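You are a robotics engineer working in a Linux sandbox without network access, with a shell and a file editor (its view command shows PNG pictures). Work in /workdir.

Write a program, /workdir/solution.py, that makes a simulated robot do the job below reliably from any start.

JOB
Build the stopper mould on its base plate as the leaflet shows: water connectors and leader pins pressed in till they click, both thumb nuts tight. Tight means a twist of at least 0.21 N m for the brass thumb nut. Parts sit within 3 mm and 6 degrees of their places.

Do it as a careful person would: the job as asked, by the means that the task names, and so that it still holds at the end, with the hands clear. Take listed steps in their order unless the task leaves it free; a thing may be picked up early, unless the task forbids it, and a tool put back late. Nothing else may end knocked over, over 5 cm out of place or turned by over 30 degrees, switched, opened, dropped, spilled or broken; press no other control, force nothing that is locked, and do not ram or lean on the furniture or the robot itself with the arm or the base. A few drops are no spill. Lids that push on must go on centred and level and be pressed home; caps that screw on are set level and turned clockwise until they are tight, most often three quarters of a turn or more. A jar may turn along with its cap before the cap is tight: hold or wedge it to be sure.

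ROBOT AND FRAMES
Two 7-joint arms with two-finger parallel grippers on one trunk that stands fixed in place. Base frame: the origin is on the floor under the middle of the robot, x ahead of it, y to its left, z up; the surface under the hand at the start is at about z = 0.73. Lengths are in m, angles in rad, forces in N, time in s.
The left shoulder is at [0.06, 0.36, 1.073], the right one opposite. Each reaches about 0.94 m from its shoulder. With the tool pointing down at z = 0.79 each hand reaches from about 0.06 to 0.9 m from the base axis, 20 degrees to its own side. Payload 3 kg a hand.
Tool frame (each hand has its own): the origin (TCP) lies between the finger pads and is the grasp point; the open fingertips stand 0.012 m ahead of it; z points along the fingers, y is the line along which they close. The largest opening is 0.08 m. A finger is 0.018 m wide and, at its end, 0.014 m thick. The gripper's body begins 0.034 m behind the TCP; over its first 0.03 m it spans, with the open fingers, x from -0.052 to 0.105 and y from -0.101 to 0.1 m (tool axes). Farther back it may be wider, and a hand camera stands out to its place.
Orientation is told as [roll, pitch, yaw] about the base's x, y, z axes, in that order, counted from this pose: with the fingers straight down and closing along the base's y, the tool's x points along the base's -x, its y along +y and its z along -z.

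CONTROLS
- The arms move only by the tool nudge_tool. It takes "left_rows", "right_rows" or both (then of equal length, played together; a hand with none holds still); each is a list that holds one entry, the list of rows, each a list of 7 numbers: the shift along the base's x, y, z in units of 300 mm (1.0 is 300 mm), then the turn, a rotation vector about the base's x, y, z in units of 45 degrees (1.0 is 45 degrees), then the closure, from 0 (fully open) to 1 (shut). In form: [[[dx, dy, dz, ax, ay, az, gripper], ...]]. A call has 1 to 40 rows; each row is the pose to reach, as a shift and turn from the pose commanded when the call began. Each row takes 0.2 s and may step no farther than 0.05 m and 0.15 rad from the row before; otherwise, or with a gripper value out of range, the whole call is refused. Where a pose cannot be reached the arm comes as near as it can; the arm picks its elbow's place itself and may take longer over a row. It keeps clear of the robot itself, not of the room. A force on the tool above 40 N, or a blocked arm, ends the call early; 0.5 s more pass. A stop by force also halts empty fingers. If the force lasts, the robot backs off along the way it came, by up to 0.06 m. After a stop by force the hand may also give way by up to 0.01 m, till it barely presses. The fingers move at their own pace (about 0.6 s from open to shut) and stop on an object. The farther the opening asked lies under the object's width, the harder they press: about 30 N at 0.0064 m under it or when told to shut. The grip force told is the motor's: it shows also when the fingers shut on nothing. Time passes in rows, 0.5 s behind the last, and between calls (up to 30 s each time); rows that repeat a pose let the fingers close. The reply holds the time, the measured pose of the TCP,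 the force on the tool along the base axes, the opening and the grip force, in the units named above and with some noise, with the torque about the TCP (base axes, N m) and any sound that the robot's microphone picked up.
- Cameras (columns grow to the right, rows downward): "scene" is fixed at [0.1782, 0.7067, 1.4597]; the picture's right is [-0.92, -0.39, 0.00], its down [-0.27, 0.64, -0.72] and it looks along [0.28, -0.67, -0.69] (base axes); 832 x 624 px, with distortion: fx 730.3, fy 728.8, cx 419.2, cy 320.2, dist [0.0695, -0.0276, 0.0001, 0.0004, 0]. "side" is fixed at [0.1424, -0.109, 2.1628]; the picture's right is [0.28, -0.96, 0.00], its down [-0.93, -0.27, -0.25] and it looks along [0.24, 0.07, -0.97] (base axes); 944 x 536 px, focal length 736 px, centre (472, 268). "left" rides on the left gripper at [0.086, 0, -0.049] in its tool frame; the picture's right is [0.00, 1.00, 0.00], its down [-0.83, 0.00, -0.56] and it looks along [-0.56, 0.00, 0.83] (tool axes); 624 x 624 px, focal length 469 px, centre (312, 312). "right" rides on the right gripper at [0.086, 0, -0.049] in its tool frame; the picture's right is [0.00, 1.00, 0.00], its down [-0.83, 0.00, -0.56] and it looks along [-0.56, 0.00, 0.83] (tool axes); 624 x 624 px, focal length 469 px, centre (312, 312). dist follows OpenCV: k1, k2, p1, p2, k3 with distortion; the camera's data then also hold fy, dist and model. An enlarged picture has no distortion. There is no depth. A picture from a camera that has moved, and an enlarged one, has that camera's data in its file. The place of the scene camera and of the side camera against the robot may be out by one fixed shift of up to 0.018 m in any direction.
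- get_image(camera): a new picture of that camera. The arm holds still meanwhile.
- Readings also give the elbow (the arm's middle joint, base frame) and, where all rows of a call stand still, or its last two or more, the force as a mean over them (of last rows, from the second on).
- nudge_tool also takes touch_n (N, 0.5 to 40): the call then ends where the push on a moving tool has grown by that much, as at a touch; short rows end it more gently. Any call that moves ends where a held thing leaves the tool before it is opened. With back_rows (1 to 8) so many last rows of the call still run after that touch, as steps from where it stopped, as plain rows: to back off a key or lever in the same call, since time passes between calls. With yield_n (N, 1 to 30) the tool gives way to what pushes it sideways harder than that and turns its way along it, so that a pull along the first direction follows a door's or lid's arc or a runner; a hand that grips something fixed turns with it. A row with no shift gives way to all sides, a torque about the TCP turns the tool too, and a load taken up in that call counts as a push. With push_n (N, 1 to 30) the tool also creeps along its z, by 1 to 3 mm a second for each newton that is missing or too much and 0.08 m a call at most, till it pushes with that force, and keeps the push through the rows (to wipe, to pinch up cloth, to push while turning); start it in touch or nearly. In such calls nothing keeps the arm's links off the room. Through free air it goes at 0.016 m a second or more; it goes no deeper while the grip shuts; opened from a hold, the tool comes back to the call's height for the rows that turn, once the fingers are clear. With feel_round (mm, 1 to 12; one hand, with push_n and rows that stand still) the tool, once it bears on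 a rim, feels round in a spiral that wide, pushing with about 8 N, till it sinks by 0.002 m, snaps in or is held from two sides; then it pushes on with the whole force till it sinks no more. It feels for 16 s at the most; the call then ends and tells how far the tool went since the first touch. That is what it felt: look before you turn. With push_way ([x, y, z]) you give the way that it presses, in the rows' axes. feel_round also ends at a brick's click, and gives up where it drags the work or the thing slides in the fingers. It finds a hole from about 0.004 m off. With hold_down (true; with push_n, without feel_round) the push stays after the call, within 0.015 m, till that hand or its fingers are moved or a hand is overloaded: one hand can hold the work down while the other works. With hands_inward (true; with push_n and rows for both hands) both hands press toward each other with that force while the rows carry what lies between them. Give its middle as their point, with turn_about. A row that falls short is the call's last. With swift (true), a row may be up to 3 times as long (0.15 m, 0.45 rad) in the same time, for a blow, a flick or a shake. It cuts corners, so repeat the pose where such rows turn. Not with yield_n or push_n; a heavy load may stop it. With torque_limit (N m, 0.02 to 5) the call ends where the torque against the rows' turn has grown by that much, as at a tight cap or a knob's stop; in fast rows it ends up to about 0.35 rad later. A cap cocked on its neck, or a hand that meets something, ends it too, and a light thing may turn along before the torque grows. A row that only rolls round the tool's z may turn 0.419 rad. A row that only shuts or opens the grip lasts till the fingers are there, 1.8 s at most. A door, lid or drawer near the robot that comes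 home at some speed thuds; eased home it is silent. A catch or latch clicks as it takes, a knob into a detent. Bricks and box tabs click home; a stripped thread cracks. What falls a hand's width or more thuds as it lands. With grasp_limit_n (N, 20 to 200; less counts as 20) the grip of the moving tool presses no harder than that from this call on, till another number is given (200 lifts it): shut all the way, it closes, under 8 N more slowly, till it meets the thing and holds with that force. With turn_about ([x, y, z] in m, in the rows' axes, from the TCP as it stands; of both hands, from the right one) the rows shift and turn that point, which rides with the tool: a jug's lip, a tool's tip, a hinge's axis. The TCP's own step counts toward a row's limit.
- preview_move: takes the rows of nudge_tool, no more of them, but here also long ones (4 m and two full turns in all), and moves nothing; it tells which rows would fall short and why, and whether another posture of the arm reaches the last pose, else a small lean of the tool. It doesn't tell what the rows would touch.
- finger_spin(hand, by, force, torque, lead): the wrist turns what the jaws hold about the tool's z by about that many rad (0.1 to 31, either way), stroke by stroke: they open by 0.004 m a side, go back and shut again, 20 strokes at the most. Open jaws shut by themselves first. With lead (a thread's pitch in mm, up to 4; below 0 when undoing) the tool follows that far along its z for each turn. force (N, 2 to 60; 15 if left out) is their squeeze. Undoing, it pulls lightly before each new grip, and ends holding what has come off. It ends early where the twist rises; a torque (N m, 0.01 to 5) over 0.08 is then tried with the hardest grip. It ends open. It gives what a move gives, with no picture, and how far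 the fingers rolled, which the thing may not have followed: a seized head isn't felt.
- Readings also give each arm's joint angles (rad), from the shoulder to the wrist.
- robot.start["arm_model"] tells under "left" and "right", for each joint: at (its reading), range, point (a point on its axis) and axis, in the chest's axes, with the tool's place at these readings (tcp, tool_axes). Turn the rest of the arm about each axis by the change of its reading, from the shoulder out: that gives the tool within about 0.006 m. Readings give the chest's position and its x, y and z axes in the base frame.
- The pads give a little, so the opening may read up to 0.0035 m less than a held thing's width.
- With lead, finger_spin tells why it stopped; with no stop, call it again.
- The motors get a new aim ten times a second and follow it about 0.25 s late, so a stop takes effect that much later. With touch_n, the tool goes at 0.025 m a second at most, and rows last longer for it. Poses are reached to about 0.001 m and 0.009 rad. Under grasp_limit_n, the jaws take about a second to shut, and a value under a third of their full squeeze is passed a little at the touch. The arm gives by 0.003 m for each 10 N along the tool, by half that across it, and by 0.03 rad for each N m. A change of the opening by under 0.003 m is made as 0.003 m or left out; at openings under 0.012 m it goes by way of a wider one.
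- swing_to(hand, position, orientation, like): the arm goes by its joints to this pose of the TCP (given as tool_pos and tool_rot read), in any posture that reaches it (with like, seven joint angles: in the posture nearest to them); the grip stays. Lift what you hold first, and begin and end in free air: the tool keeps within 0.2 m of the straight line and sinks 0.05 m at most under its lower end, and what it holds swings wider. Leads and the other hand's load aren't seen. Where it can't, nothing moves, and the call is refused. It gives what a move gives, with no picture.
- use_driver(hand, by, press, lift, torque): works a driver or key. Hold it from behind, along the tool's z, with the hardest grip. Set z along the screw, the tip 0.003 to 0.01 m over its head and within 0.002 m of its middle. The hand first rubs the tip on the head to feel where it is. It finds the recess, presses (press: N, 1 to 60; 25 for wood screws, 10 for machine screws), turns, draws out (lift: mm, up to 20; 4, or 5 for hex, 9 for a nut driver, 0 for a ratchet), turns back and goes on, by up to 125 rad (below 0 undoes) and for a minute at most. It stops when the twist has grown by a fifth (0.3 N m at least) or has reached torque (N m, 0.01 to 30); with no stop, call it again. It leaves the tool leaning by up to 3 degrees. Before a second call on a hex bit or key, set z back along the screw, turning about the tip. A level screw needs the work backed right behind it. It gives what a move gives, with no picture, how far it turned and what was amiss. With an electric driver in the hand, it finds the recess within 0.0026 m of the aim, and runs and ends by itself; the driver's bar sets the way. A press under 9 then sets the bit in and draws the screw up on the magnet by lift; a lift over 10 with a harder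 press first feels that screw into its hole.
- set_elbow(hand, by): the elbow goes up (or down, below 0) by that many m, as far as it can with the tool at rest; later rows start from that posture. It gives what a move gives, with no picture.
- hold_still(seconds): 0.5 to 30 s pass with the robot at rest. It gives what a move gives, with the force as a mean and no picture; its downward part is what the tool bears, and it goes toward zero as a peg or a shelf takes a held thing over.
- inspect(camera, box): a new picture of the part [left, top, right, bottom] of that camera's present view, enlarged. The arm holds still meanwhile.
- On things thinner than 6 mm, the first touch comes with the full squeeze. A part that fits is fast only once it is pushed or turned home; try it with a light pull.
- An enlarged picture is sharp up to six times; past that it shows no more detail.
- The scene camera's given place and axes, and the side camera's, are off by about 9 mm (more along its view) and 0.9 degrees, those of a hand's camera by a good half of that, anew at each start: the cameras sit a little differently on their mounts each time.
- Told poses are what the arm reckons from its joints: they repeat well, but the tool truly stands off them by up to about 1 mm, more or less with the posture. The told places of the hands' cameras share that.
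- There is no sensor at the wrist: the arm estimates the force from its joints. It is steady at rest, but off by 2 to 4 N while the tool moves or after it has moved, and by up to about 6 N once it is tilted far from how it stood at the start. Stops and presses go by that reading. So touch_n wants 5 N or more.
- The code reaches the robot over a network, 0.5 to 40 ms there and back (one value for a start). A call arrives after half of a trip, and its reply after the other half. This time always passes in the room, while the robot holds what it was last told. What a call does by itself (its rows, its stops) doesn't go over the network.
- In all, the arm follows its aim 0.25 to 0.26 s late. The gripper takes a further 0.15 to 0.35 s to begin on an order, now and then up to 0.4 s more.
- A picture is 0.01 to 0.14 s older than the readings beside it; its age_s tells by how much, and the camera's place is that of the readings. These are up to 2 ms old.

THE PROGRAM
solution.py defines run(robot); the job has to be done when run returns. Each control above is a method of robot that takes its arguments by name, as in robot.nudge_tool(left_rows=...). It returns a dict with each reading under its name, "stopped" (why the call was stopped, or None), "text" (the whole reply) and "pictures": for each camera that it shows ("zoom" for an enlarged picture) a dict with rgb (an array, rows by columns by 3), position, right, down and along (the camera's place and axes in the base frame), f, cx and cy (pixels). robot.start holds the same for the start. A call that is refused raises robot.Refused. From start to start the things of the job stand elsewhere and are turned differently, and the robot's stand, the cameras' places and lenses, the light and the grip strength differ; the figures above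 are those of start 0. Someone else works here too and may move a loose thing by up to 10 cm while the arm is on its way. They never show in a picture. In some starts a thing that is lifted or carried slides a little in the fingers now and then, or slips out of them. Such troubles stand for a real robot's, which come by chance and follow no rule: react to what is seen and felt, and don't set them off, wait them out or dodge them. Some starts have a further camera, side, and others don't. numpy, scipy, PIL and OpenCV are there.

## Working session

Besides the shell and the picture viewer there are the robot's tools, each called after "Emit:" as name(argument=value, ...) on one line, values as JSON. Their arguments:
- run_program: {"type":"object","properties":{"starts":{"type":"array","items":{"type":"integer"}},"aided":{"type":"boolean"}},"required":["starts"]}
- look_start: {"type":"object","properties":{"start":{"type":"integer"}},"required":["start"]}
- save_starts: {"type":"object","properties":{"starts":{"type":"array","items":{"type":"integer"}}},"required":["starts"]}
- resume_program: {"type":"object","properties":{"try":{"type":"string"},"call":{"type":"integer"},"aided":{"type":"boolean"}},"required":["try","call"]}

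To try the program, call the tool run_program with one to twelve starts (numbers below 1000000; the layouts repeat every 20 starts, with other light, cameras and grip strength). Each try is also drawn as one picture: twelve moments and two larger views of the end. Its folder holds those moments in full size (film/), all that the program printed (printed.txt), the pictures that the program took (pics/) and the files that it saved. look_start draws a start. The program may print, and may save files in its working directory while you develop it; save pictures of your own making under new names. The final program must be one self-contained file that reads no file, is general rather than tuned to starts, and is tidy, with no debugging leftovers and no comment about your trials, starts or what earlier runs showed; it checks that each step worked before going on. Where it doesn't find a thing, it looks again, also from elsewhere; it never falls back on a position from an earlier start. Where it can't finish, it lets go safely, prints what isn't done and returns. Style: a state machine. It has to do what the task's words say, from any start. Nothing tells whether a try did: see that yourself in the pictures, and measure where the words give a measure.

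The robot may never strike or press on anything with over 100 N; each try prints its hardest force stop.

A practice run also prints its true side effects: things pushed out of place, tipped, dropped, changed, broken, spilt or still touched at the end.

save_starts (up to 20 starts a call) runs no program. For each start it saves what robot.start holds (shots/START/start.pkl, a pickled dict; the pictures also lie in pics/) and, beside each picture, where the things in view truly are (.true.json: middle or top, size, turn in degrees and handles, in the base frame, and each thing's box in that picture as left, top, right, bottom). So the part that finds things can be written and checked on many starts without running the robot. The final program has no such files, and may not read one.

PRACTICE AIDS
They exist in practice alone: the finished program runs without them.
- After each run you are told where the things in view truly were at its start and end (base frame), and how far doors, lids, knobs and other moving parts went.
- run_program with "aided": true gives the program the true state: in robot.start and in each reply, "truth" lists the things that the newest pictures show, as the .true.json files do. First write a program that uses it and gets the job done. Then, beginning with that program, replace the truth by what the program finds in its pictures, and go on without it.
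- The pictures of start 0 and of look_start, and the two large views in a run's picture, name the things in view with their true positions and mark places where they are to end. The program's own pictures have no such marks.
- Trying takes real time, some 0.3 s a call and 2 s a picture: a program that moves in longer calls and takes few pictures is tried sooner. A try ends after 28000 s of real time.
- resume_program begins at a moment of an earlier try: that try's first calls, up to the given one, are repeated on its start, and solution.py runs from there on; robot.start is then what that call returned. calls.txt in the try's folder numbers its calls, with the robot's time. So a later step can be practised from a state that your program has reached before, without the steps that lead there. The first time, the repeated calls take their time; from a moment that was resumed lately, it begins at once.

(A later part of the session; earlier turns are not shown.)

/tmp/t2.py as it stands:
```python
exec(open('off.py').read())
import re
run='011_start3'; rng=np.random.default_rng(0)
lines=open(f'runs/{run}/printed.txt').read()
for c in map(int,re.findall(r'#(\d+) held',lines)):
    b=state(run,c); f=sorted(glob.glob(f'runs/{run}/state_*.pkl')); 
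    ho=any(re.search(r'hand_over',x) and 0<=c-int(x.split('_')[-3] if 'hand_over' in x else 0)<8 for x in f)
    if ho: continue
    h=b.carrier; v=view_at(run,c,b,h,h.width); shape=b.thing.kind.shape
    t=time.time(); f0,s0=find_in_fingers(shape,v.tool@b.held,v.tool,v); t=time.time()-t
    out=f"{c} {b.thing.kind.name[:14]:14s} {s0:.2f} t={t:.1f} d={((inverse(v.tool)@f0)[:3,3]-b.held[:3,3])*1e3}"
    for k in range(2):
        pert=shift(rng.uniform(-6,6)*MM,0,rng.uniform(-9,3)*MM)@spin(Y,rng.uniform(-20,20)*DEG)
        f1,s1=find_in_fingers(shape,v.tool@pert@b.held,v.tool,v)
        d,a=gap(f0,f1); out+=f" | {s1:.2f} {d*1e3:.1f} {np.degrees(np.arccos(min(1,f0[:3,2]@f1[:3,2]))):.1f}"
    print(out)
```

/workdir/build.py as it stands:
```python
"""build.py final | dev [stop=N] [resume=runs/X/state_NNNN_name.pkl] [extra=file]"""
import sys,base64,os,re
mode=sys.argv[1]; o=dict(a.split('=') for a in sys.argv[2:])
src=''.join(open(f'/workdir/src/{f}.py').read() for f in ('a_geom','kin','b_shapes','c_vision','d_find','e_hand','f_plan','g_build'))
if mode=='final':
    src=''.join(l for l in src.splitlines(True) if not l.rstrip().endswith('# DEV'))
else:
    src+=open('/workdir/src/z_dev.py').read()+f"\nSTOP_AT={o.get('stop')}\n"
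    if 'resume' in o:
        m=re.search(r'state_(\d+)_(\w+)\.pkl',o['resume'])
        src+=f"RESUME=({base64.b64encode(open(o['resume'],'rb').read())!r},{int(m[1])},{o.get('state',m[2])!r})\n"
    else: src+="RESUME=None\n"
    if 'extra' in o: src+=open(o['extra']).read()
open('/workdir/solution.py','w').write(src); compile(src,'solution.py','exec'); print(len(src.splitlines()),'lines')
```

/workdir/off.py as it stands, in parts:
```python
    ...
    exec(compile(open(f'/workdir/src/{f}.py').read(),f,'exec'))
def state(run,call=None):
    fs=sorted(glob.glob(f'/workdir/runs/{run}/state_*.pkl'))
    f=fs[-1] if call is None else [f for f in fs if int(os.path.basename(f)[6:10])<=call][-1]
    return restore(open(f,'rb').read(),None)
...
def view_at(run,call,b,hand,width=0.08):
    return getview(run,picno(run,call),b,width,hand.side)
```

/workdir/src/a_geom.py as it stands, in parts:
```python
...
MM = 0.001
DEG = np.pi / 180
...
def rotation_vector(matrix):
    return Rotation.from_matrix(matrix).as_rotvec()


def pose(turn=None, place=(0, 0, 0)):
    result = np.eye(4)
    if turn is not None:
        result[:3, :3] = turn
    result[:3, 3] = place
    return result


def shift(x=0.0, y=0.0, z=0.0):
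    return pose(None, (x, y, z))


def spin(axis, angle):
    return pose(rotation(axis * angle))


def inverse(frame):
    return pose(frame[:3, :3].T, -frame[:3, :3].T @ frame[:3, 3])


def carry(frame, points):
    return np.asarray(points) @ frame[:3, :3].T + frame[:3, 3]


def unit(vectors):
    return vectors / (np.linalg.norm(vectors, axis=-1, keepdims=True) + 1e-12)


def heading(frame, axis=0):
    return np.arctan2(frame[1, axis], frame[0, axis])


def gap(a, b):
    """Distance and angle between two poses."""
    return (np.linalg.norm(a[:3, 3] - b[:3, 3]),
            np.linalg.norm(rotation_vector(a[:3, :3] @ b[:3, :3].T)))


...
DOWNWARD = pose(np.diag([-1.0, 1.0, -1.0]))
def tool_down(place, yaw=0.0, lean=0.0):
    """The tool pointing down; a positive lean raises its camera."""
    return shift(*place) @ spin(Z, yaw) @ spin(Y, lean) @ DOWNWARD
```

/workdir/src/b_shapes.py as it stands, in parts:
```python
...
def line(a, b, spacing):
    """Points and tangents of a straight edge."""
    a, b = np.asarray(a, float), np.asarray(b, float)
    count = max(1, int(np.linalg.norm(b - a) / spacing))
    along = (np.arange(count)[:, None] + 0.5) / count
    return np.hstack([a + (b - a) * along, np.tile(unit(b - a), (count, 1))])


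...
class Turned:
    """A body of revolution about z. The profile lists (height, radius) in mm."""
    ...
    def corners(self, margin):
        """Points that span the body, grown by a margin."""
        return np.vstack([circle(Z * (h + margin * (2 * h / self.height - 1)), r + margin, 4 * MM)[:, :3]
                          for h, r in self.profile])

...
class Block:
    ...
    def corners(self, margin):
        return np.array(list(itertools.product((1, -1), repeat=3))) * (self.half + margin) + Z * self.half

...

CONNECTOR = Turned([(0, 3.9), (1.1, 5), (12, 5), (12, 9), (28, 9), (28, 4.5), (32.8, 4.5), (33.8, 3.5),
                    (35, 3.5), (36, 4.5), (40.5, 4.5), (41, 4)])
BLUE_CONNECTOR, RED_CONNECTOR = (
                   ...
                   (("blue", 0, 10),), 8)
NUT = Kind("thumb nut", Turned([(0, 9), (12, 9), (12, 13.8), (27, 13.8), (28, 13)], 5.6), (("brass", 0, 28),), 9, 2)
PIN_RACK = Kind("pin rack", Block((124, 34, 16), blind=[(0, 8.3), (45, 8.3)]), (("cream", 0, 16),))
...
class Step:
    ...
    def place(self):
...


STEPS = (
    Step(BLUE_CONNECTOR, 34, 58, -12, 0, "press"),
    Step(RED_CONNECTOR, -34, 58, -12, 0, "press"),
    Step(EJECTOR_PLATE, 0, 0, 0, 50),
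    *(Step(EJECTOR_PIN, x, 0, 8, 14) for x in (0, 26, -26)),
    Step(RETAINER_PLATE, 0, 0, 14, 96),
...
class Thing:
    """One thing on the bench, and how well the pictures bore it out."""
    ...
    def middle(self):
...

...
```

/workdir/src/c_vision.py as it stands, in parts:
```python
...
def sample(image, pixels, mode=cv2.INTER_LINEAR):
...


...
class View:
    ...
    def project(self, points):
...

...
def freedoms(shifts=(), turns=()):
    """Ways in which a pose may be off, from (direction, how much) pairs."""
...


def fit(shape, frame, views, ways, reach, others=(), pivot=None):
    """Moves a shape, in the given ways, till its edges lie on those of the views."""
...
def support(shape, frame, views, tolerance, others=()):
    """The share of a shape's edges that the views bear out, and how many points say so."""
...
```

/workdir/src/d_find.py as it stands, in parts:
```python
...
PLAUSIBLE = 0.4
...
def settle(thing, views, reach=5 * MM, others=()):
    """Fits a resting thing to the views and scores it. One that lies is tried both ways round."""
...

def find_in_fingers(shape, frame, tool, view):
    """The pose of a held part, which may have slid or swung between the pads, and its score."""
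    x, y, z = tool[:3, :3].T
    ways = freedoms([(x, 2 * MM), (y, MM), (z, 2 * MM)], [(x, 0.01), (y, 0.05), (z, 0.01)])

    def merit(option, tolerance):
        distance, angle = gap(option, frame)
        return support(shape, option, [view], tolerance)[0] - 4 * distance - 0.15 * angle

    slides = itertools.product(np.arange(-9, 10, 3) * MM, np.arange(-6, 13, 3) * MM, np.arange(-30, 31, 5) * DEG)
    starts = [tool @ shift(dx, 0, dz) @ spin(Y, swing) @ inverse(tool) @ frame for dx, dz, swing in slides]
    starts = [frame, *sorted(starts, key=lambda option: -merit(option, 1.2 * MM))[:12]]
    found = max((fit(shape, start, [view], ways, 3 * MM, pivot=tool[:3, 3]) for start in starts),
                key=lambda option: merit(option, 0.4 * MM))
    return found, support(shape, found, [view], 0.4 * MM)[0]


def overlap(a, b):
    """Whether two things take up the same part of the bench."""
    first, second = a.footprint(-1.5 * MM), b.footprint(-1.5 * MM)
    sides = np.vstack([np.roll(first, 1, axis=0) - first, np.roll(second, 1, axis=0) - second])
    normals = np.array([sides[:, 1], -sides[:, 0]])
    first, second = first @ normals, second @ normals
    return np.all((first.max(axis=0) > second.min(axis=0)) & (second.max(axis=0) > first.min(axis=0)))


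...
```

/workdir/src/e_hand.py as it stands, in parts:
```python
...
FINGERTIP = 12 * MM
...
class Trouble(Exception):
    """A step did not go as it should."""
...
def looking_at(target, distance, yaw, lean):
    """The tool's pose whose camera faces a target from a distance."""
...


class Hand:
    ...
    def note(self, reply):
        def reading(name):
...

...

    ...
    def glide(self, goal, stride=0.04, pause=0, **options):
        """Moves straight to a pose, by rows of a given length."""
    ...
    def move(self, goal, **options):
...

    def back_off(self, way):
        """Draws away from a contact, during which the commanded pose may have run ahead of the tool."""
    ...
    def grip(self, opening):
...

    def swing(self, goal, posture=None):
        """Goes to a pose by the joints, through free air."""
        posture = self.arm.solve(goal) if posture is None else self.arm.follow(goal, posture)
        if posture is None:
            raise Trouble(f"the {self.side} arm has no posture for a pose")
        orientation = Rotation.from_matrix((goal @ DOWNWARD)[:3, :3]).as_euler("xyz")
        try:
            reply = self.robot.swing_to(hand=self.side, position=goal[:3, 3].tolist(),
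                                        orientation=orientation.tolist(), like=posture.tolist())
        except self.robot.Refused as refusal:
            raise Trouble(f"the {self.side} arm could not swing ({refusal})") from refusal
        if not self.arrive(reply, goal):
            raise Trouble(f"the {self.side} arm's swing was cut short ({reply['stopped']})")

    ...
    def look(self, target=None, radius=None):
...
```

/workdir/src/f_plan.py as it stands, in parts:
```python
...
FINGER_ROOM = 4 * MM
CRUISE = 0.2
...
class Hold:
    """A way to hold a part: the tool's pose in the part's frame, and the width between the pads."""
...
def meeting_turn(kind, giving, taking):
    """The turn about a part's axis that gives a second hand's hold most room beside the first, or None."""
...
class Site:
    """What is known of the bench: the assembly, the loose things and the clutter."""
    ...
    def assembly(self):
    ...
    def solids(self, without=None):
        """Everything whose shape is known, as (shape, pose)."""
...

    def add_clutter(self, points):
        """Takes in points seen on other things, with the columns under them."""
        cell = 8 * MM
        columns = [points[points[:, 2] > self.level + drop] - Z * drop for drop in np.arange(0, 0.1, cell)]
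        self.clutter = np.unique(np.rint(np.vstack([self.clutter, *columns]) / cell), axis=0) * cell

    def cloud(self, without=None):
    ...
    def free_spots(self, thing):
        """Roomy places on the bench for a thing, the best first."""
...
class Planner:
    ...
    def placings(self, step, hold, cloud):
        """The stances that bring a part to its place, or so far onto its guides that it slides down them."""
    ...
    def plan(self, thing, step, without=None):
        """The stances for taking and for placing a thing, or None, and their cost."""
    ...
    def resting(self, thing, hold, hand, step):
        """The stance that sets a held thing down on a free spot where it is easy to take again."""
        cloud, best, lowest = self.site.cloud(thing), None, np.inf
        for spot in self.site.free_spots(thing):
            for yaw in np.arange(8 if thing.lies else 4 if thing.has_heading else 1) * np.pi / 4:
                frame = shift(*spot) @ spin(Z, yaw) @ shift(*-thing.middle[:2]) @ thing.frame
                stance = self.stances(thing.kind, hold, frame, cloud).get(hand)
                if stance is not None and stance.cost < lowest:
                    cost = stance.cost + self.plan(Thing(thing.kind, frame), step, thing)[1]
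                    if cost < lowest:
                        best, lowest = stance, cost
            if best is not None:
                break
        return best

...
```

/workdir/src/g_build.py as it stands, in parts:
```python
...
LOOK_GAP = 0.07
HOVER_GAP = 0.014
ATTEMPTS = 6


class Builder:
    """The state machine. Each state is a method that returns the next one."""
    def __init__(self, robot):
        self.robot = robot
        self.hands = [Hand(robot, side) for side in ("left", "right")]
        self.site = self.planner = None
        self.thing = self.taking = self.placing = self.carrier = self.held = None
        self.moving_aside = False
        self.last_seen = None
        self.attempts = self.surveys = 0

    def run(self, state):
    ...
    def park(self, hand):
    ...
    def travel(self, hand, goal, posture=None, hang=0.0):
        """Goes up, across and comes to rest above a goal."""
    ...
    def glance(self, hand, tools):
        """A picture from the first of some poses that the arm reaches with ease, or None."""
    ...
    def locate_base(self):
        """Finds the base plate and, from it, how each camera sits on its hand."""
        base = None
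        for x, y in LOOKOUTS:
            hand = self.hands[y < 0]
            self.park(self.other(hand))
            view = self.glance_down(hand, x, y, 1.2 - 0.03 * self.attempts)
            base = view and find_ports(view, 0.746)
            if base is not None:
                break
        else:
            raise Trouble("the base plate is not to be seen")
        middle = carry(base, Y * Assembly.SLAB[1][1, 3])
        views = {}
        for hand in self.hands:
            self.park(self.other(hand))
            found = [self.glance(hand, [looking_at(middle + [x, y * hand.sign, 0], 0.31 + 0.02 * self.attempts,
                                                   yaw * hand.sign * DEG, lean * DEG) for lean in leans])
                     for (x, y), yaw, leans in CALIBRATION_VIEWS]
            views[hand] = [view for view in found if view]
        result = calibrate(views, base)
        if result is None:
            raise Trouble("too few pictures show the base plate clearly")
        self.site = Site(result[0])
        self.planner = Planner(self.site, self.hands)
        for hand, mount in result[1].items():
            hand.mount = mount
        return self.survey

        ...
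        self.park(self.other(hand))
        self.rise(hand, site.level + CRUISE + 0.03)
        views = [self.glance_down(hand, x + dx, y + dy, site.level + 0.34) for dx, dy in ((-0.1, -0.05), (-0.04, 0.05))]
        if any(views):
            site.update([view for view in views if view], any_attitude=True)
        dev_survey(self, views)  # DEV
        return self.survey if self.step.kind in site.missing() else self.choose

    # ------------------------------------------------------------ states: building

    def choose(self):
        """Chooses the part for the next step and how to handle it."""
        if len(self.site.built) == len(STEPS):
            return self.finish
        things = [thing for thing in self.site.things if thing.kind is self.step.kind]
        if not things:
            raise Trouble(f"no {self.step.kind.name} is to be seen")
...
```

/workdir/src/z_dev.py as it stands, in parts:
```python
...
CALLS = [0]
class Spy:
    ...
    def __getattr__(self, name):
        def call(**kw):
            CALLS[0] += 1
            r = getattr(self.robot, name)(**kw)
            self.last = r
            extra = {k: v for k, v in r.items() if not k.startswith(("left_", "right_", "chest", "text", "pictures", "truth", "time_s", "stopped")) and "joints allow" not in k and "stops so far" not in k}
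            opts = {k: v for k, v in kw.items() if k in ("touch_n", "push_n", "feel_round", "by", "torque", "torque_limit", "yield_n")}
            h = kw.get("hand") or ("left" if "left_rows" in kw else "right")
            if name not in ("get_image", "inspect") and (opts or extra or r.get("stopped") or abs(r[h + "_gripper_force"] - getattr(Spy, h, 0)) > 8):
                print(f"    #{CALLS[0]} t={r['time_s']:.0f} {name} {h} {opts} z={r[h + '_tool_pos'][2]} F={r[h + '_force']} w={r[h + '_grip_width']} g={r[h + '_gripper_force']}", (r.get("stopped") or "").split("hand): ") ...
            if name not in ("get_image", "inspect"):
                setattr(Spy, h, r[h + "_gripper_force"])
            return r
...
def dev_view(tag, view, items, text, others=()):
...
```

View /workdir/v/m1.png

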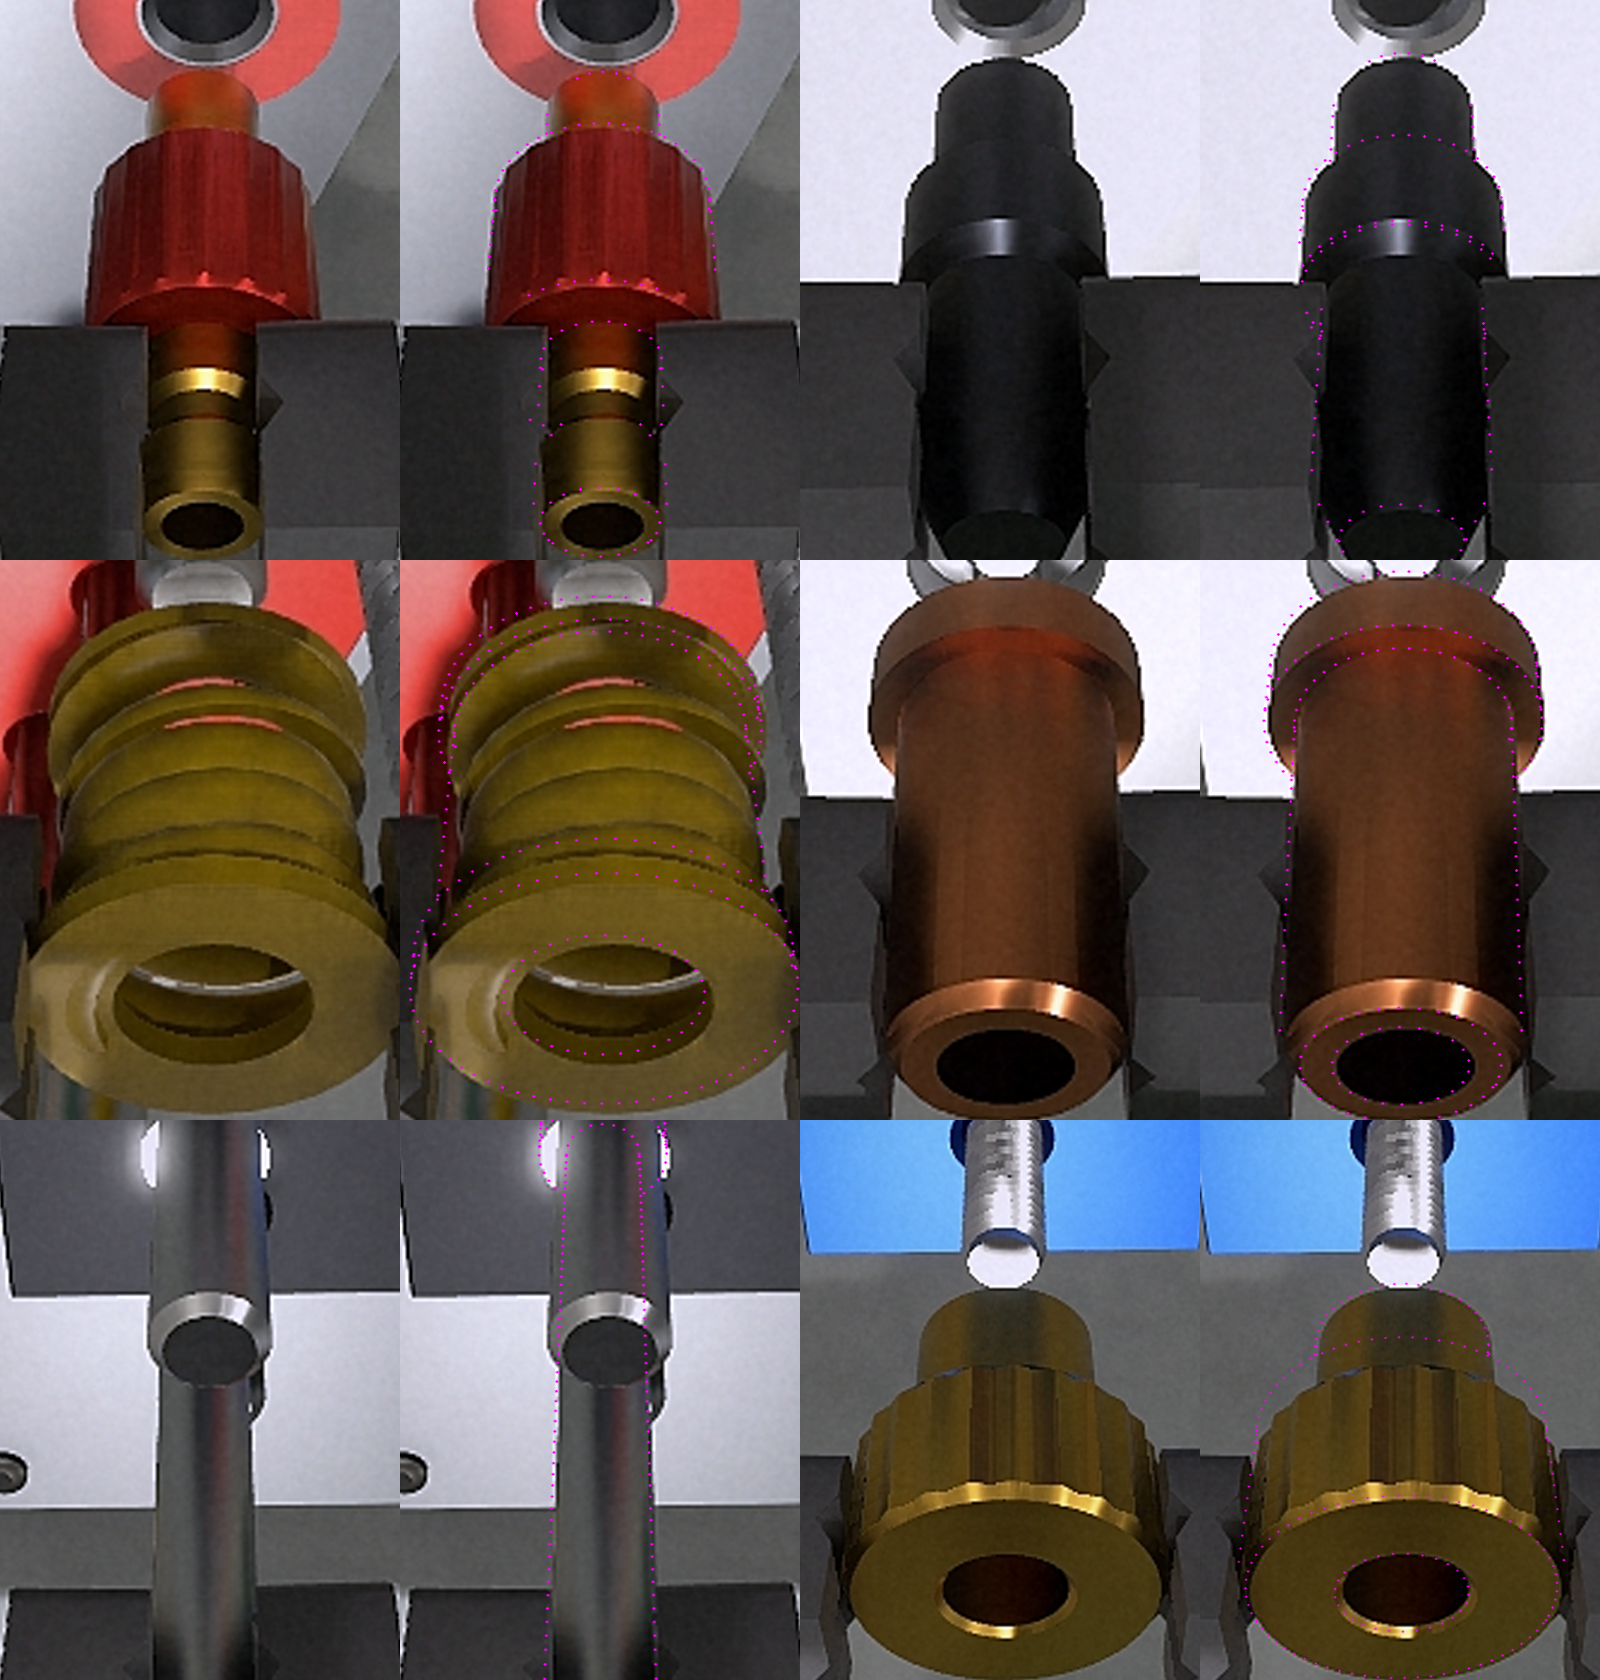

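```bash
cd /workdir && python3 - <<'EOF'
p='/workdir/src/g_build.py'; s=open(p).read()
a=s.index('    # ------------------------------------------------------------ states: building')
s=s[:a]+'''    # ------------------------------------------------------------ states: getting hold of a part

    def choose(self):
        """Chooses the part for the next step and how to handle it."""
        if len(self.site.built) == len(STEPS):
            return self.finish
        things = [thing for thing in self.site.things if thing.kind is self.step.kind]
        if not things:
            raise Trouble(f"no {self.step.kind.name} is to be seen")
        (stances, _), self.thing = min(((self.planner.plan(thing, self.step), thing) for thing in things),
                                       key=lambda option: option[0][1])
        self.last_seen = self.thing.middle
        self.moving_aside = stances is None
        if self.moving_aside:
            stances = self.planner.aside(self.thing, self.step)
        if stances is None:
            raise Trouble(f"there is no way to take the {self.thing.kind.name}")
        self.taking, self.placing = stances
        return self.take

    def sight(self, hand):
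        """Looks at the chosen part from close by, and returns how its pose is to be corrected."""
        thing = self.thing
        view = hand.look(thing.middle, 0.035) if thing.lies else hand.look()
        seen = settle(thing, [view], 4 * MM, self.site.solids(thing))
        dev_view("take", view, [(thing.kind.shape, seen.frame)], f"score {seen.score:.2f} moved {(seen.middle - thing.middle) * 1e3} turn {gap(seen.frame, thing.frame)[1] / DEG:.1f}")  # DEV
        if seen.score < PLAUSIBLE:
            self.site.things.remove(thing)
            raise Trouble(f"the {thing.kind.name} is not where it was")
        return seen.frame @ inverse(thing.frame)

    def take(self):
        """Looks at the part from close by, grips it and lifts it."""
        thing, stance = self.thing, self.taking
        hand = stance.hand
        above = shift(z=LOOK_GAP) @ stance.tool
        self.travel(hand, above, stance.posture)
        hand.opening = stance.hold.opening
        hand.move(above)
        change = self.sight(hand)
        thing.frame, tool = change @ thing.frame, change @ stance.tool
        if np.greater(gap(tool, stance.tool), (5 * MM, 8 * DEG)).any():
            return self.choose
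        hand.move(shift(z=LOOK_GAP - 0.01) @ tool)
        self.site.things.remove(thing)
        hand.move(tool, stride=5 * MM, touch_n=8)
        hand.grip(0)
        self.check_grip(hand, stance.hold)
        self.carrier, self.held, self.rest = hand, inverse(hand.tool) @ change @ stance.frame, change @ stance.frame
        hand.move(shift(z=0.03) @ hand.aim, stride=8 * MM)
        self.check_grip(hand, stance.hold)
        return self.set_aside if self.moving_aside else self.carry_over if thing.stands else self.hand_over

    def check_grip(self, hand, hold):
        if not -4.5 * MM < hand.width - hold.width < 2 * MM:
            raise Trouble(f"the {hand.side} hand does not hold the {self.thing.kind.name} as it should")

    @property
    def hang(self):
        """How far the held part may reach below the tool."""
        return np.linalg.norm(carry(self.held, self.thing.kind.shape.corners(0)) * [0.3, 0.3, 1], axis=1).max()

    def find_held(self, views):
        """Finds how the part sits in the fingers, and returns its pose."""
        tool, shape = self.carrier.tool, self.thing.kind.shape
        found, score = find_in_fingers(shape, tool @ self.held, tool, views)
        dev_view("held", views[0], [(shape, found)], f"score {score:.2f} shift {((inverse(tool) @ found)[:3, 3] - self.held[:3, 3]) * 1e3} turn {rotation_vector((inverse(tool) @ found)[:3, :3] @ self.held[:3, :3].T) / DEG}")  # DEV
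        if score < PLAUSIBLE:
            raise Trouble(f"the {self.thing.kind.name} is not to be made out between the fingers")
        self.held = inverse(tool) @ found
        return found

    def release(self):
        """Lets go and draws the fingers up."""
        hand, self.carrier = self.carrier, None
        hand.grip(hand.width + 2 * FINGER_ROOM + MM)
        hand.move(shift(z=LOOK_GAP) @ hand.aim, stride=0.01)

    def set_aside(self):
        """Sets the part down on a free spot."""
        hand, thing = self.carrier, Thing(self.thing.kind, self.rest)
        stance = self.placing if self.moving_aside else self.planner.resting(
            thing, Hold(inverse(self.held), hand.width), hand, self.step)
        if stance is None:
            raise Trouble(f"there is no room to set the {thing.kind.name} down")
        self.travel(hand, stance.tool, stance.posture, self.hang)
        hand.move(shift(z=0.04) @ stance.tool)
        hand.glide(shift(z=-MM) @ stance.tool, stride=2 * MM, touch_n=6)
        self.check_grip(hand, stance.hold)
        self.release()
        self.site.things.append(Thing(thing.kind, stance.frame))
        return self.choose

    def hand_over(self):
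        """Passes a part that did not stand upright to the other hand, which takes it by its top."""
        giver, taker, hold = self.carrier, self.placing.hand, self.placing.hold
        turn = meeting_turn(self.thing.kind, self.taking.hold, hold)
        meeting = self.planner.meeting(giver, inverse(self.held), taker, turn @ hold.tool)
        self.travel(giver, meeting @ inverse(self.held), hang=self.hang)
        self.check_grip(giver, self.taking.hold)
        taker.opening = hold.opening + 4 * MM
        taker.swing(meeting @ turn @ hold.tool @ shift(z=-0.15))
        taker.move(taker.aim @ shift(z=0.1))
        frame = self.find_held([taker.look(), giver.look()]) @ turn
        taker.move(frame @ hold.tool @ shift(z=-0.035))
        taker.move(frame @ hold.tool, stride=4 * MM, touch_n=8)
        taker.grip(0)
        self.check_grip(taker, hold)
        self.carrier, self.held, self.rest = taker, inverse(taker.tool) @ frame, pose()
        giver.grip(self.taking.hold.opening + 4 * MM)
        giver.move(giver.aim @ shift(z=-0.12))
        self.check_grip(taker, hold)
        return self.carry_over

    # ------------------------------------------------------------ states: putting a part in

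    def hover(self, tool):
        """The pose above a placing one at which the part is a little over what guides it."""
        mouth = self.site.base[2, 3] + self.step.mouth * MM
        return shift(z=mouth + HOVER_GAP - (tool @ self.held)[2, 3]) @ tool

    def carry_over(self):
        """Brings the part over its place."""
        hand, stance = self.carrier, self.placing
        hover = self.hover(stance.tool)
        self.travel(hand, hover, stance.posture, self.hang + 0.03)
        if not hand.glide(hover, stride=5 * MM, touch_n=8):
            hand.back_off(Z * 0.02)
        self.check_grip(hand, stance.hold)
        return self.insert

    def insert(self):
        """Lines the part up by sight and lowers it. After a miss it aims a little to one side."""
        site, step, hand, stance = self.site, self.step, self.carrier, self.placing
        view = hand.look()
        found = self.find_held([view])
        if np.greater(gap(inverse(self.held), stance.hold.tool), (4 * MM, 4 * DEG)).any():
            self.placing = self.planner.placings(step, Hold(inverse(self.held), stance.hold.width), site.cloud()).get(hand)
            return self.carry_over if self.placing else self.set_aside
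        base = site.base if isinstance(step.kind.shape, Block) else site.base_in(view, step, found)
        aside = spin(Z, heading(hand.aim))[:3, :2] @ ASIDE_AIMS[self.misses % len(ASIDE_AIMS)] * MM
        goal = shift(*aside) @ base @ inverse(site.base) @ stance.frame @ inverse(self.held)
        hand.move(self.hover(goal))
        hand.glide(shift(z=-MM) @ goal, stride=3 * MM, touch_n=10)
        self.check_grip(hand, stance.hold)
        self.left_to_go = hand.tool[2, 3] - goal[2, 3]
        print(f"    short {self.left_to_go * 1e3:.1f}")  # DEV
        if self.left_to_go < SHORT_OF_HOME[step.finish]:
            return getattr(self, step.finish)
        self.misses += 1
        hand.move(self.hover(hand.aim), stride=5 * MM)
        if self.misses % len(ASIDE_AIMS) == 0:
            raise Trouble(f"the {step.kind.name} does not go in")
        return self.insert

    def lay(self):
        self.release()
        return self.check

    def press(self):
        """Presses the part in till it clicks; the arm's give makes the force."""
        hand = self.carrier
        home = shift(z=-self.left_to_go) @ hand.aim
        for beyond in (8 * MM, 12 * MM):
            hand.glide(shift(z=-beyond) @ home, stride=MM, pause=2, touch_n=34)
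            clicked = hand.reply.get("heard")
            hand.back_off(Z * (hand.tool[2, 3] - hand.aim[2, 3]))
            if clicked:
                break
        self.release()
        return self.check

    def screw(self):
        """Runs the nut down its rod and tightens it, with the fingertips just above the leader pins."""
        hand, self.carrier = self.placing.hand, None
        nut = self.site.base @ self.step.place @ shift(z=self.step.kind.shape.height)
        tool = tool_down(nut[:3, 3] + Z * (FINGERTIP - NUT_GRIP), heading(hand.aim @ DOWNWARD))
        hand.grip(2 * self.step.kind.shape.half[0] + 3 * FINGER_ROOM)
        for _ in range(12):
            hand.move(shift(z=self.left_to_go) @ tool)
            angle = np.clip(2 * np.pi * self.left_to_go / PITCH + 2, 5, 16)
            self.left_to_go = max(self.left_to_go - PITCH * hand.twirl(angle, TWIST, PITCH) / (2 * np.pi), 0)
            if "twist" in (hand.reply["stopped"] or ""):
                break
        else:
            raise Trouble("the thumb nut does not come tight")
        hand.move(shift(z=LOOK_GAP) @ hand.aim)
        return self.check

    def check(self):
        """Sees whether the part sits at its place, if need be from another side too."""
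        site, step, hand = self.site, self.step, self.placing.hand
        self.last_seen = carry(site.base, step.place[:3, 3])
        found, height = site.seating(step, hand.look())
        for yaw in (40, -40):
            if found.score < SURE or height > SEATED:
                self.rise(hand, site.level + CRUISE)
                view = self.glance(hand, [looking_at(found.middle, 0.26, yaw * DEG, lean * DEG) for lean in (-10, 5)])
                if view is not None:
                    found, height = max((found, height), site.seating(step, view), key=lambda option: option[0].score)
        if found.score < PLAUSIBLE:
            raise Trouble(f"the {step.kind.name} is not at its place")
        if height > SEATED:
            site.things.append(found)
            raise Trouble(f"the {step.kind.name} sits {height / MM:.0f} mm too high")
        site.built.append(step)
        self.attempts = self.misses = 0
        return self.choose

    # ------------------------------------------------------------ states: trouble and the end

    def recover(self):
        """Frees the hands after a trouble, and goes on from what they then hold."""
        self.attempts += 1
        if self.attempts > ATTEMPTS:
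            return self.finish
        if self.site is None:
            return self.locate_base
        if self.carrier is not None:
            self.carrier.grip(0)
            if self.carrier.width < 2 * MM:
                self.last_seen, self.carrier = self.carrier.tool[:3, 3], None
        for hand in self.hands:
            if hand is not self.carrier:
                hand.withdraw()
        if self.carrier is None:
            return self.search
        if self.moving_aside or self.placing is None or self.attempts % 2 == 0:
            return self.set_aside
        return self.carry_over if self.carrier is self.placing.hand else self.hand_over

    def finish(self):
        """Puts down what is still held, takes the hands away and tells how far the job got."""
        try:
            if self.carrier is not None:
                self.set_aside()
            for hand in self.hands:
                self.park(hand)
        except (Trouble, self.robot.Refused) as trouble:
            print(f"finish: {trouble}")
        undone = STEPS[len(self.site.built) if self.site else 0:]
        print("Not done: " + ", ".join(step.kind.name for step in undone) if undone else "The mould is built.")
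        return None


def run(robot):
    builder = Builder(robot)
    builder.run(builder.locate_base)
'''
s=s.replace('''ATTEMPTS = 6
''','''ASIDE_AIMS = np.array([(0, 0), (1.3, 0), (-1.3, 0), (0, 1.3), (0, -1.3), (2.6, 0), (-2.6, 0)])
SHORT_OF_HOME = {"lay": 2.5 * MM, "press": 8 * MM, "screw": 14 * MM}
SEATED = 2.2 * MM
SURE = 0.6
NUT_GRIP = 6.5 * MM
PITCH = 1.5 * MM
TWIST = 0.3
ATTEMPTS = 8
''')
s=s.replace('''        self.thing = self.taking = self.placing = self.carrier = self.held = None
        self.moving_aside = False
        self.last_seen = None
        self.attempts = self.surveys = 0
''','''        self.thing = self.taking = self.placing = None
        self.carrier = self.held = self.rest = None
        self.moving_aside = False
        self.last_seen = self.left_to_go = None
        self.attempts = self.misses = self.surveys = 0
''')
s=s.replace('''        self.site = Site(result[0])
''','''        self.site = Site(result[0])
        self.last_seen = self.site.slab.middle
''')
open(p,'w').write(s)

p='/workdir/src/e_hand.py'; s=open(p).read()
s=s.replace('''    def swing(self, goal''','''    def withdraw(self):
        """Eases the fingers off whatever they touch and draws them back."""
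        if gap(self.aim, self.home)[0] > 0.01:
            self.grip(max(self.opening, self.width + 0.008))
            self.back_off(-0.07 * self.tool[:3, 2])

    def twirl(self, angle, torque, pitch):
        """Screws on what lies between the fingers, and returns how far they rolled."""
        self.note(self.robot.finger_spin(hand=self.side, by=float(angle), force=15, torque=torque, lead=pitch / MM))
        self.aim, self.opening = self.tool, self.width
        return self.reply["fingers rolled"]

    def swing(self, goal''')
open(p,'w').write(s)

p='/workdir/src/d_find.py'; s=open(p).read()
a=s.index('def find_in_fingers'); b=s.index('def overlap')
s=s[:a]+'''def find_in_fingers(shape, frame, tool, views):
    """The pose of a held part, which may have slid or swung between the pads, and its score."""
    x, y, z = tool[:3, :3].T
    ways = freedoms([(x, 1.5 * MM), (y, MM), (z, 1.5 * MM)], [(x, 0.01), (y, 0.04), (z, 0.01)])

    def merit(option, tolerance=0.4 * MM):
        distance, angle = gap(option, frame)
        return support(shape, option, views, tolerance)[0] - 6 * distance - 0.15 * angle

    slides = itertools.product(np.arange(-9, 10, 3) * MM, np.arange(-6, 13, 3) * MM, np.arange(-32, 33, 4) * DEG)
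    starts = [tool @ shift(dx, 0, dz) @ spin(Y, swing) @ inverse(tool) @ frame for dx, dz, swing in slides]
    starts = [frame, *sorted(starts, key=lambda option: -merit(option, 1.2 * MM))[:16]]
    near, *far = (fit(shape, start, views, ways, 3 * MM, pivot=tool[:3, 3]) for start in starts)
    far = max(far, key=merit)
    found = far if merit(far) > merit(near) + 0.1 else near
    return found, support(shape, found, views, 0.4 * MM)[0]


'''+s[b:]
open(p,'w').write(s)

p='/workdir/src/f_plan.py'; s=open(p).read()
s=s.replace('''    def add_clutter(self, points):''','''    def base_in(self, view, step, frame):
        """The base plate's pose as one view has it; the step's part at its pose is in the way."""
        ways = freedoms([(X, MM), (Y, MM), (Z, 0.5 * MM)], [(Z, 0.003)])
        return fit(self.assembly, self.base, [view], ways, 2 * MM, [(step.kind.shape, frame)],
                   carry(self.base, step.place[:3, 3]))

    def seating(self, step, view):
        """The step's part as a view shows it on its guides, and its height above its place."""
        shape = step.kind.shape
        base = self.base_in(view, step, self.base @ step.place)
        others = [(member, base @ frame) for member, frame in self.assembly.members]
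        seat = base @ step.place

        def merit(frame):
            return support(shape, frame, [view], 0.5 * MM, others)[0] - 0.05 * (frame[2, 3] - seat[2, 3] > 2 * MM)

        ways = freedoms([(X, 0.3 * MM), (Y, 0.3 * MM), (Z, MM)], [(X, 0.02), (Y, 0.02), (Z, 0.01)])
        found = max((fit(shape, seat @ shift(z=rise * MM), [view], ways, 2 * MM, others)
                     for rise in range(0, int(step.mouth - step.z) + 3, 3)), key=merit)
        dev_view("check", view, [(shape, found)], f"score {merit(found):.2f} shift {(found[:3, 3] - seat[:3, 3]) * 1e3} tilt {gap(found, seat)[1] / DEG:.1f} base {(seat - self.base @ step.place)[:3, 3] * 1e3}", others)  # DEV
        return Thing(step.kind, self.base @ inverse(base) @ found, merit(found)), found[2, 3] - seat[2, 3]

    def add_clutter(self, points):''')
s=s.replace('''        for spot in self.site.free_spots(thing):
            for yaw in np.arange(8 if thing.lies else 4 if thing.has_heading else 1) * np.pi / 4:
                frame = shift(*spot) @ spin(Z, yaw) @ shift(*-thing.middle[:2]) @ thing.frame
''','''        foot = np.r_[thing.middle[:2], carry(thing.frame, thing.kind.shape.corners(0))[:, 2].min()]
        for spot in self.site.free_spots(thing):
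            for yaw in np.arange(8 if thing.lies else 4 if thing.has_heading else 1) * np.pi / 4:
                frame = shift(*spot, self.site.level) @ spin(Z, yaw) @ shift(*-foot) @ thing.frame
''')
open(p,'w').write(s)

p='/workdir/src/b_shapes.py'; s=open(p).read()
s=s.replace("CONNECTOR = Turned([(0, 3.9), (1.1, 5), (12, 5), (12, 9), (28, 9), (28, 4.5), (32.8, 4.5), (33.8, 3.5),\n                    (35, 3.5), (36, 4.5), (40.5, 4.5), (41, 4)])",
"CONNECTOR = Turned([(0, 3.9), (1.1, 5), (12, 5), (12, 8.3), (12.7, 8.8), (27.3, 8.8), (28, 8.3), (28, 4.5),\n                    (32.8, 4.5), (33.8, 3.5), (35, 3.5), (36, 4.5), (40.5, 4.5), (41, 4)])")
s=s.replace("Turned([(0, 9), (12, 9), (12, 13.8), (27, 13.8), (28, 13)], 5.6)","Turned([(0, 9), (12, 9), (15, 13.8), (27, 13.8), (28, 13)], 5.6)")
open(p,'w').write(s)
EOF
sed -i 's/v.tool@b.held,v.tool,v)/v.tool@b.held,v.tool,[v])/; s/pert@b.held,v.tool,v)/pert@b.held,v.tool,[v])/' /tmp/t2.py
cat > /tmp/t4.py <<'EOF'
exec(open('off.py').read())
import re
os.chdir('/tmp')
run='011_start3'
lines=open(f'/workdir/runs/{run}/printed.txt').read()
for c in map(int,re.findall(r'#(\d+) check:',lines)):
    b=state(run,c-1); h=b.placing.hand; v=view_at(run,c,b,h,h.width); CALLS[0]=c
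    t=time.time(); print(b.step.kind.name[:12],end=''); b.site.seating(b.step,v)
    if c in (218,305): print(time.time()-t)
EOF
python3 /tmp/t4.py
```

```text
red connecto    #132 check: score 0.91 shift [ 0.   -0.11  0.06] tilt 0.2 base [ 0.2  -0.64  0.49]
black ejecto    #149 check: score 0.95 shift [-0.26 -0.29  0.43] tilt 0.5 base [-0.14 -0.43  0.13]
ejector pin    #166 check: score 0.88 shift [-0.11 -0.   -0.1 ] tilt 0.2 base [ 0.02 -0.46  0.01]
ejector pin    #183 check: score 0.85 shift [ 0.16 -0.03  0.18] tilt 0.1 base [ 0.11 -0.42 -0.18]
ejector pin    #200 check: score 0.82 shift [-0.17  0.06  0.16] tilt 0.2 base [-0.18 -0.31 -0.12]
red retainer    #218 check: score 0.95 shift [ 0.01 -0.13 -0.1 ] tilt 0.4 base [-0.37  0.1  -0.37]
0.2825353145599365
return sprin    #235 check: score 0.83 shift [0.17 0.1  0.31] tilt 0.3 base [-0.27  0.4  -0.06]
return sprin    #253 check: score 0.84 shift [ 0.16 -0.07  0.49] tilt 0.1 base [-0.44 -0.84  0.07]
riser block    #270 check: score 0.77 shift [-0.08  0.02 -0.05] tilt 0.9 base [ 0.25 -0.44 -0.17]
riser block    #288 check: score 0.93 shift [ 0.08  0.09 -0.1 ] tilt 0.4 base [-0.62  0.46 -0.35]
silver core     #305 check: score 0.90 shift [-0.   -0.06 -0.87] tilt 0.6 base [-0.2   0.41  0.21]
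0.2739551067352295
leader pin    #333 check: score 0.79 shift [-0.12  0.06  0.59] tilt 1.1 base [ 0.16 -0.09 -0.07]
leader pin    #362 check: score 0.78 shift [ 0.18 -0.18  1.45] tilt 0.2 base [ 0.11 -0.42  0.22]
copper core    #379 check: score 0.92 shift [ 0.27 -0.07  0.38] tilt 0.8 base [ 0.35 -0.25  0.08]
copper core    #397 check: score 0.89 shift [-0.06  0.08 -0.13] tilt 1.0 base [-0.19  0.93  0.31]
copper core    #415 check: score 0.91 shift [ 0.37 -0.16  0.22] tilt 1.1 base [-0.12 -0.07 -0.3 ]
blue clamp p    #433 check: score 0.97 shift [ 0.13 -0.28 -0.42] tilt 0.6 base [-0.1   0.45  0.08]
thumb nut    #455 check: score 0.91 shift [-0.1  -0.05  1.05] tilt 0.6 base [ 0.49 -0.6  -0.23]
thumb nut    #476 check: score 0.93 shift [0.11 0.   0.4 ] tilt 0.5 base [-0.74  0.04 -0.64]
```

```bash
cd /workdir && grep -h -m2 -A12 "leader" shots/3/pics/*side*.true.json 2>/dev/null | tr -d ' \n' | cut -c1-300; echo; grep -m3 leader dump.txt; cat > /tmp/t5.py <<'EOF'
exec(open('off.py').read())
run='011_start3'; ims=[]
for c,c2 in ((309,313),(338,342),(108,112)):
    b=state(run,c2); h=b.carrier; v=view_at(run,c,b,h,0.024); shape=b.thing.kind.shape; f=b.thing.frame
    f=settle(b.thing,[v],2*MM).frame
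    # rectify on the plane through the axis facing the camera
    ax=f[:3,2]; o=f[:3,3]; n=unit(np.cross(ax,v.eye-o))
    hh,rr=np.meshgrid(np.arange(-3,45,0.04),np.arange(-11,11,0.04))
    im=sample(v.image,v.project(o+hh[...,None]*MM*ax+rr[...,None]*MM*n))[...,::-1]
    im=np.clip(255*(np.maximum(im,0)/255)**0.6,0,255).astype(np.uint8).copy()
    for k in range(0,44): cv2.line(im,(int((k+3)/0.04),0),(int((k+3)/0.04),30 if k%5==0 else 12),(0,0,255),1)
    for s in (1,-1): cv2.polylines(im,[np.int32([((a/MM+3)/0.04,(11+s*r/MM)/0.04) for a,r in shape.profile])],False,(255,0,255),1)
    ims.append(im); print(np.degrees(np.arccos(unit(v.eye-o)@ax)))
cv2.imwrite('v/m1.png',np.vstack(ims))
EOF
python3 /tmp/t5.py
```

```text
{"time_s":0.0,"things":[{"name":"blackejectorplate","centre":[0.384,0.329,0.737],"size":[0.128,0.056,0.014],"yaw":-92.0,"tilt":0,"foot_top_z":[0.73,0.744],"box":[289,184,375,257]},{"name":"redretainerplate","centre":[0.481,0.297,0.735],"size":[0.128,0.056,0.01],"yaw":105.0,"tilt":0,"foot_top_z":[0.7

   {'name': 'black leader pin', 'centre': [0.678, 0.073, 0.738], 'size': [0.016, 0.016, 0.041], 'yaw': 95.0, 'tilt': 90, 'foot_top_z': [0.73, 0.746]}
   {'name': 'black leader pin', 'centre': [0.388, -0.232, 0.738], 'size': [0.016, 0.016, 0.041], 'yaw': 117.0, 'tilt': 90, 'foot_top_z': [0.73, 0.746]}
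   black leader pin [0.548, -0.359, 0.738] -11.0 90
118.89984653943442
119.35885817442059
117.11947563333126
```

View /workdir/v/m1.png

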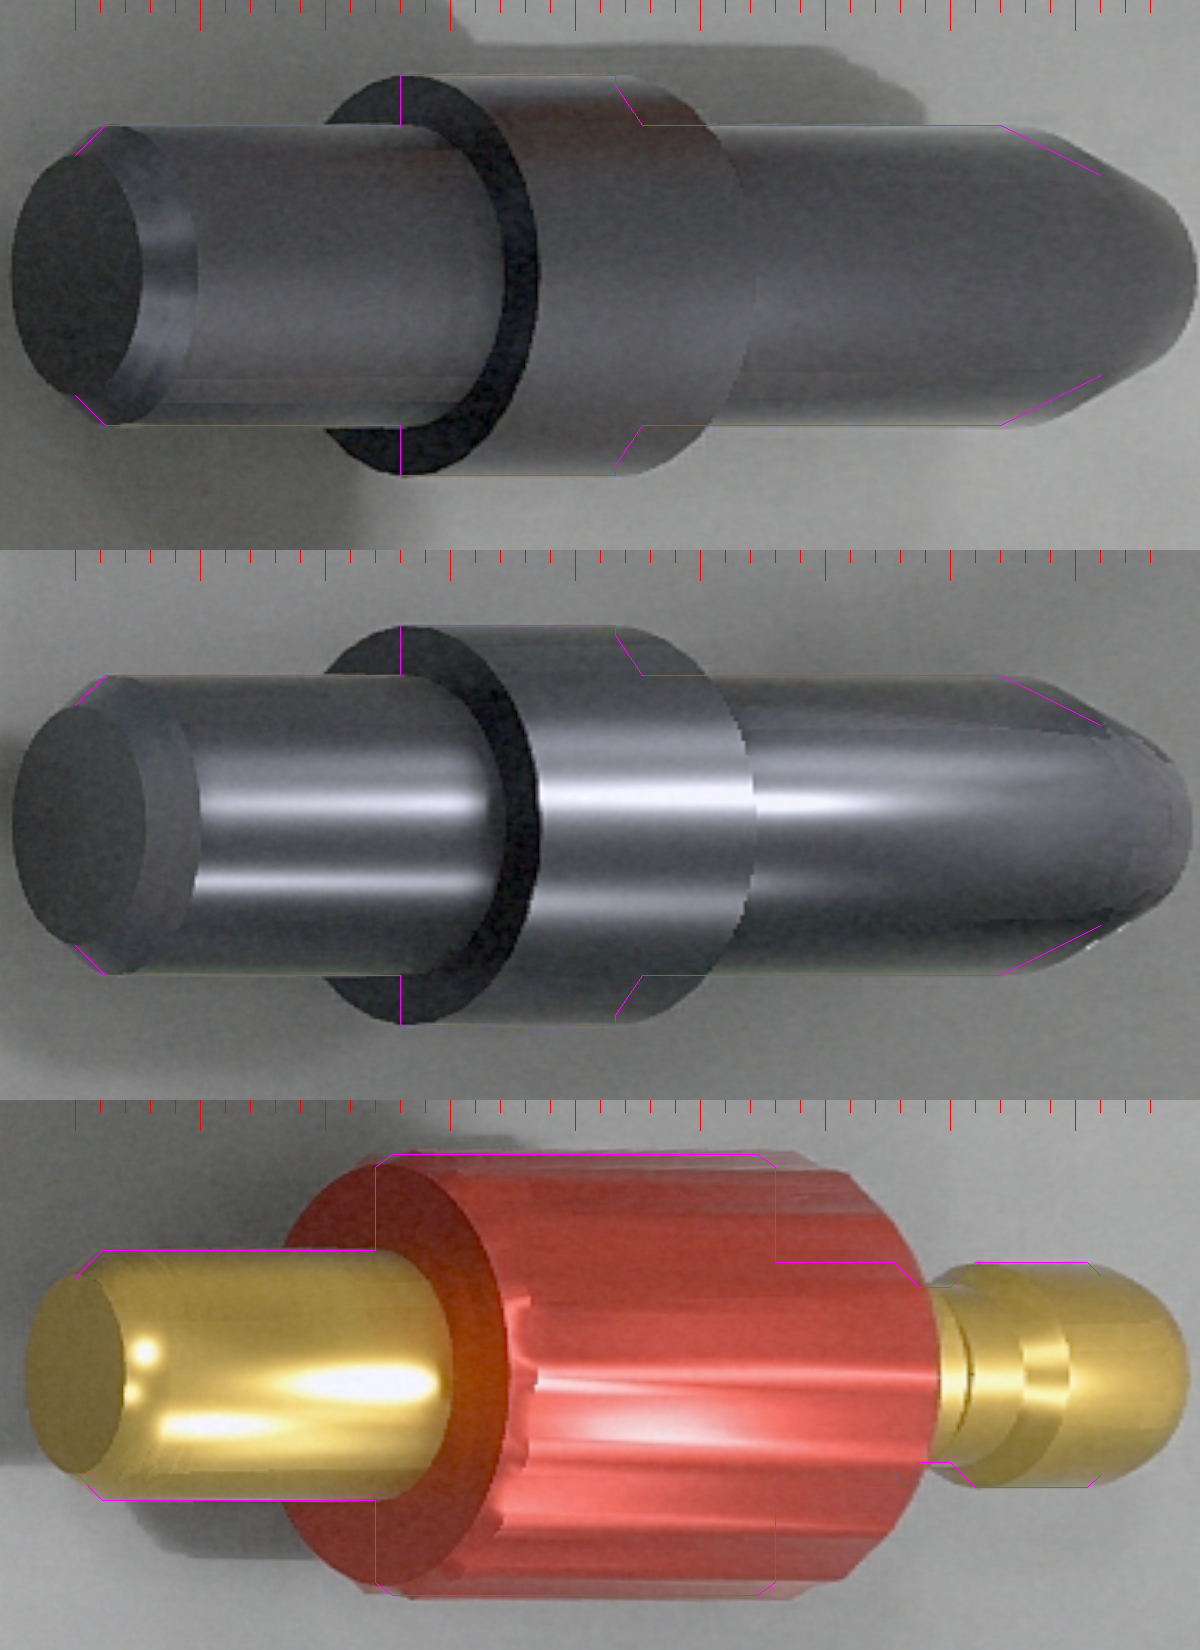

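```bash
cd /workdir && sed -i 's/^SEATED = 2.2 \* MM/SEATED = 2.8 * MM/' src/g_build.py && cat >> src/z_dev.py <<'EOF'
EOF
python3 - <<'EOF'
p='/workdir/src/z_dev.py'; s=open(p).read()
s=s.replace('''def run(robot):
    spy = Spy(robot)
    try:''','''import builtins
LOG = open("log.txt", "w")


def print(*a, **k):
    text = " ".join(map(str, a))
    LOG.write(text + "\\n"); LOG.flush()
    if not text.startswith((" ", "==", "base ")) and text.count(":0.") < 5:
        builtins.print(f"#{CALLS[0]} {text[:150]}")


def run(robot):
    spy = Spy(robot)
    try:''')
s=s.replace('''(r.get("stopped") or "").split("hand): ")[-1][:60]''','''(r.get("stopped") or "").split("hand): ")[-1].replace("the force on the tool changed by as much as was asked", "TOUCH@").split("@")[0][:90]''')
open(p,'w').write(s)
p='/workdir/off.py'; s=open(p).read()
s=s.replace("def state(run","del print; os.remove('log.txt')\ndef state(run",1)
open(p,'w').write(s)
EOF
python3 build.py dev
```

```text
1840 lines
```

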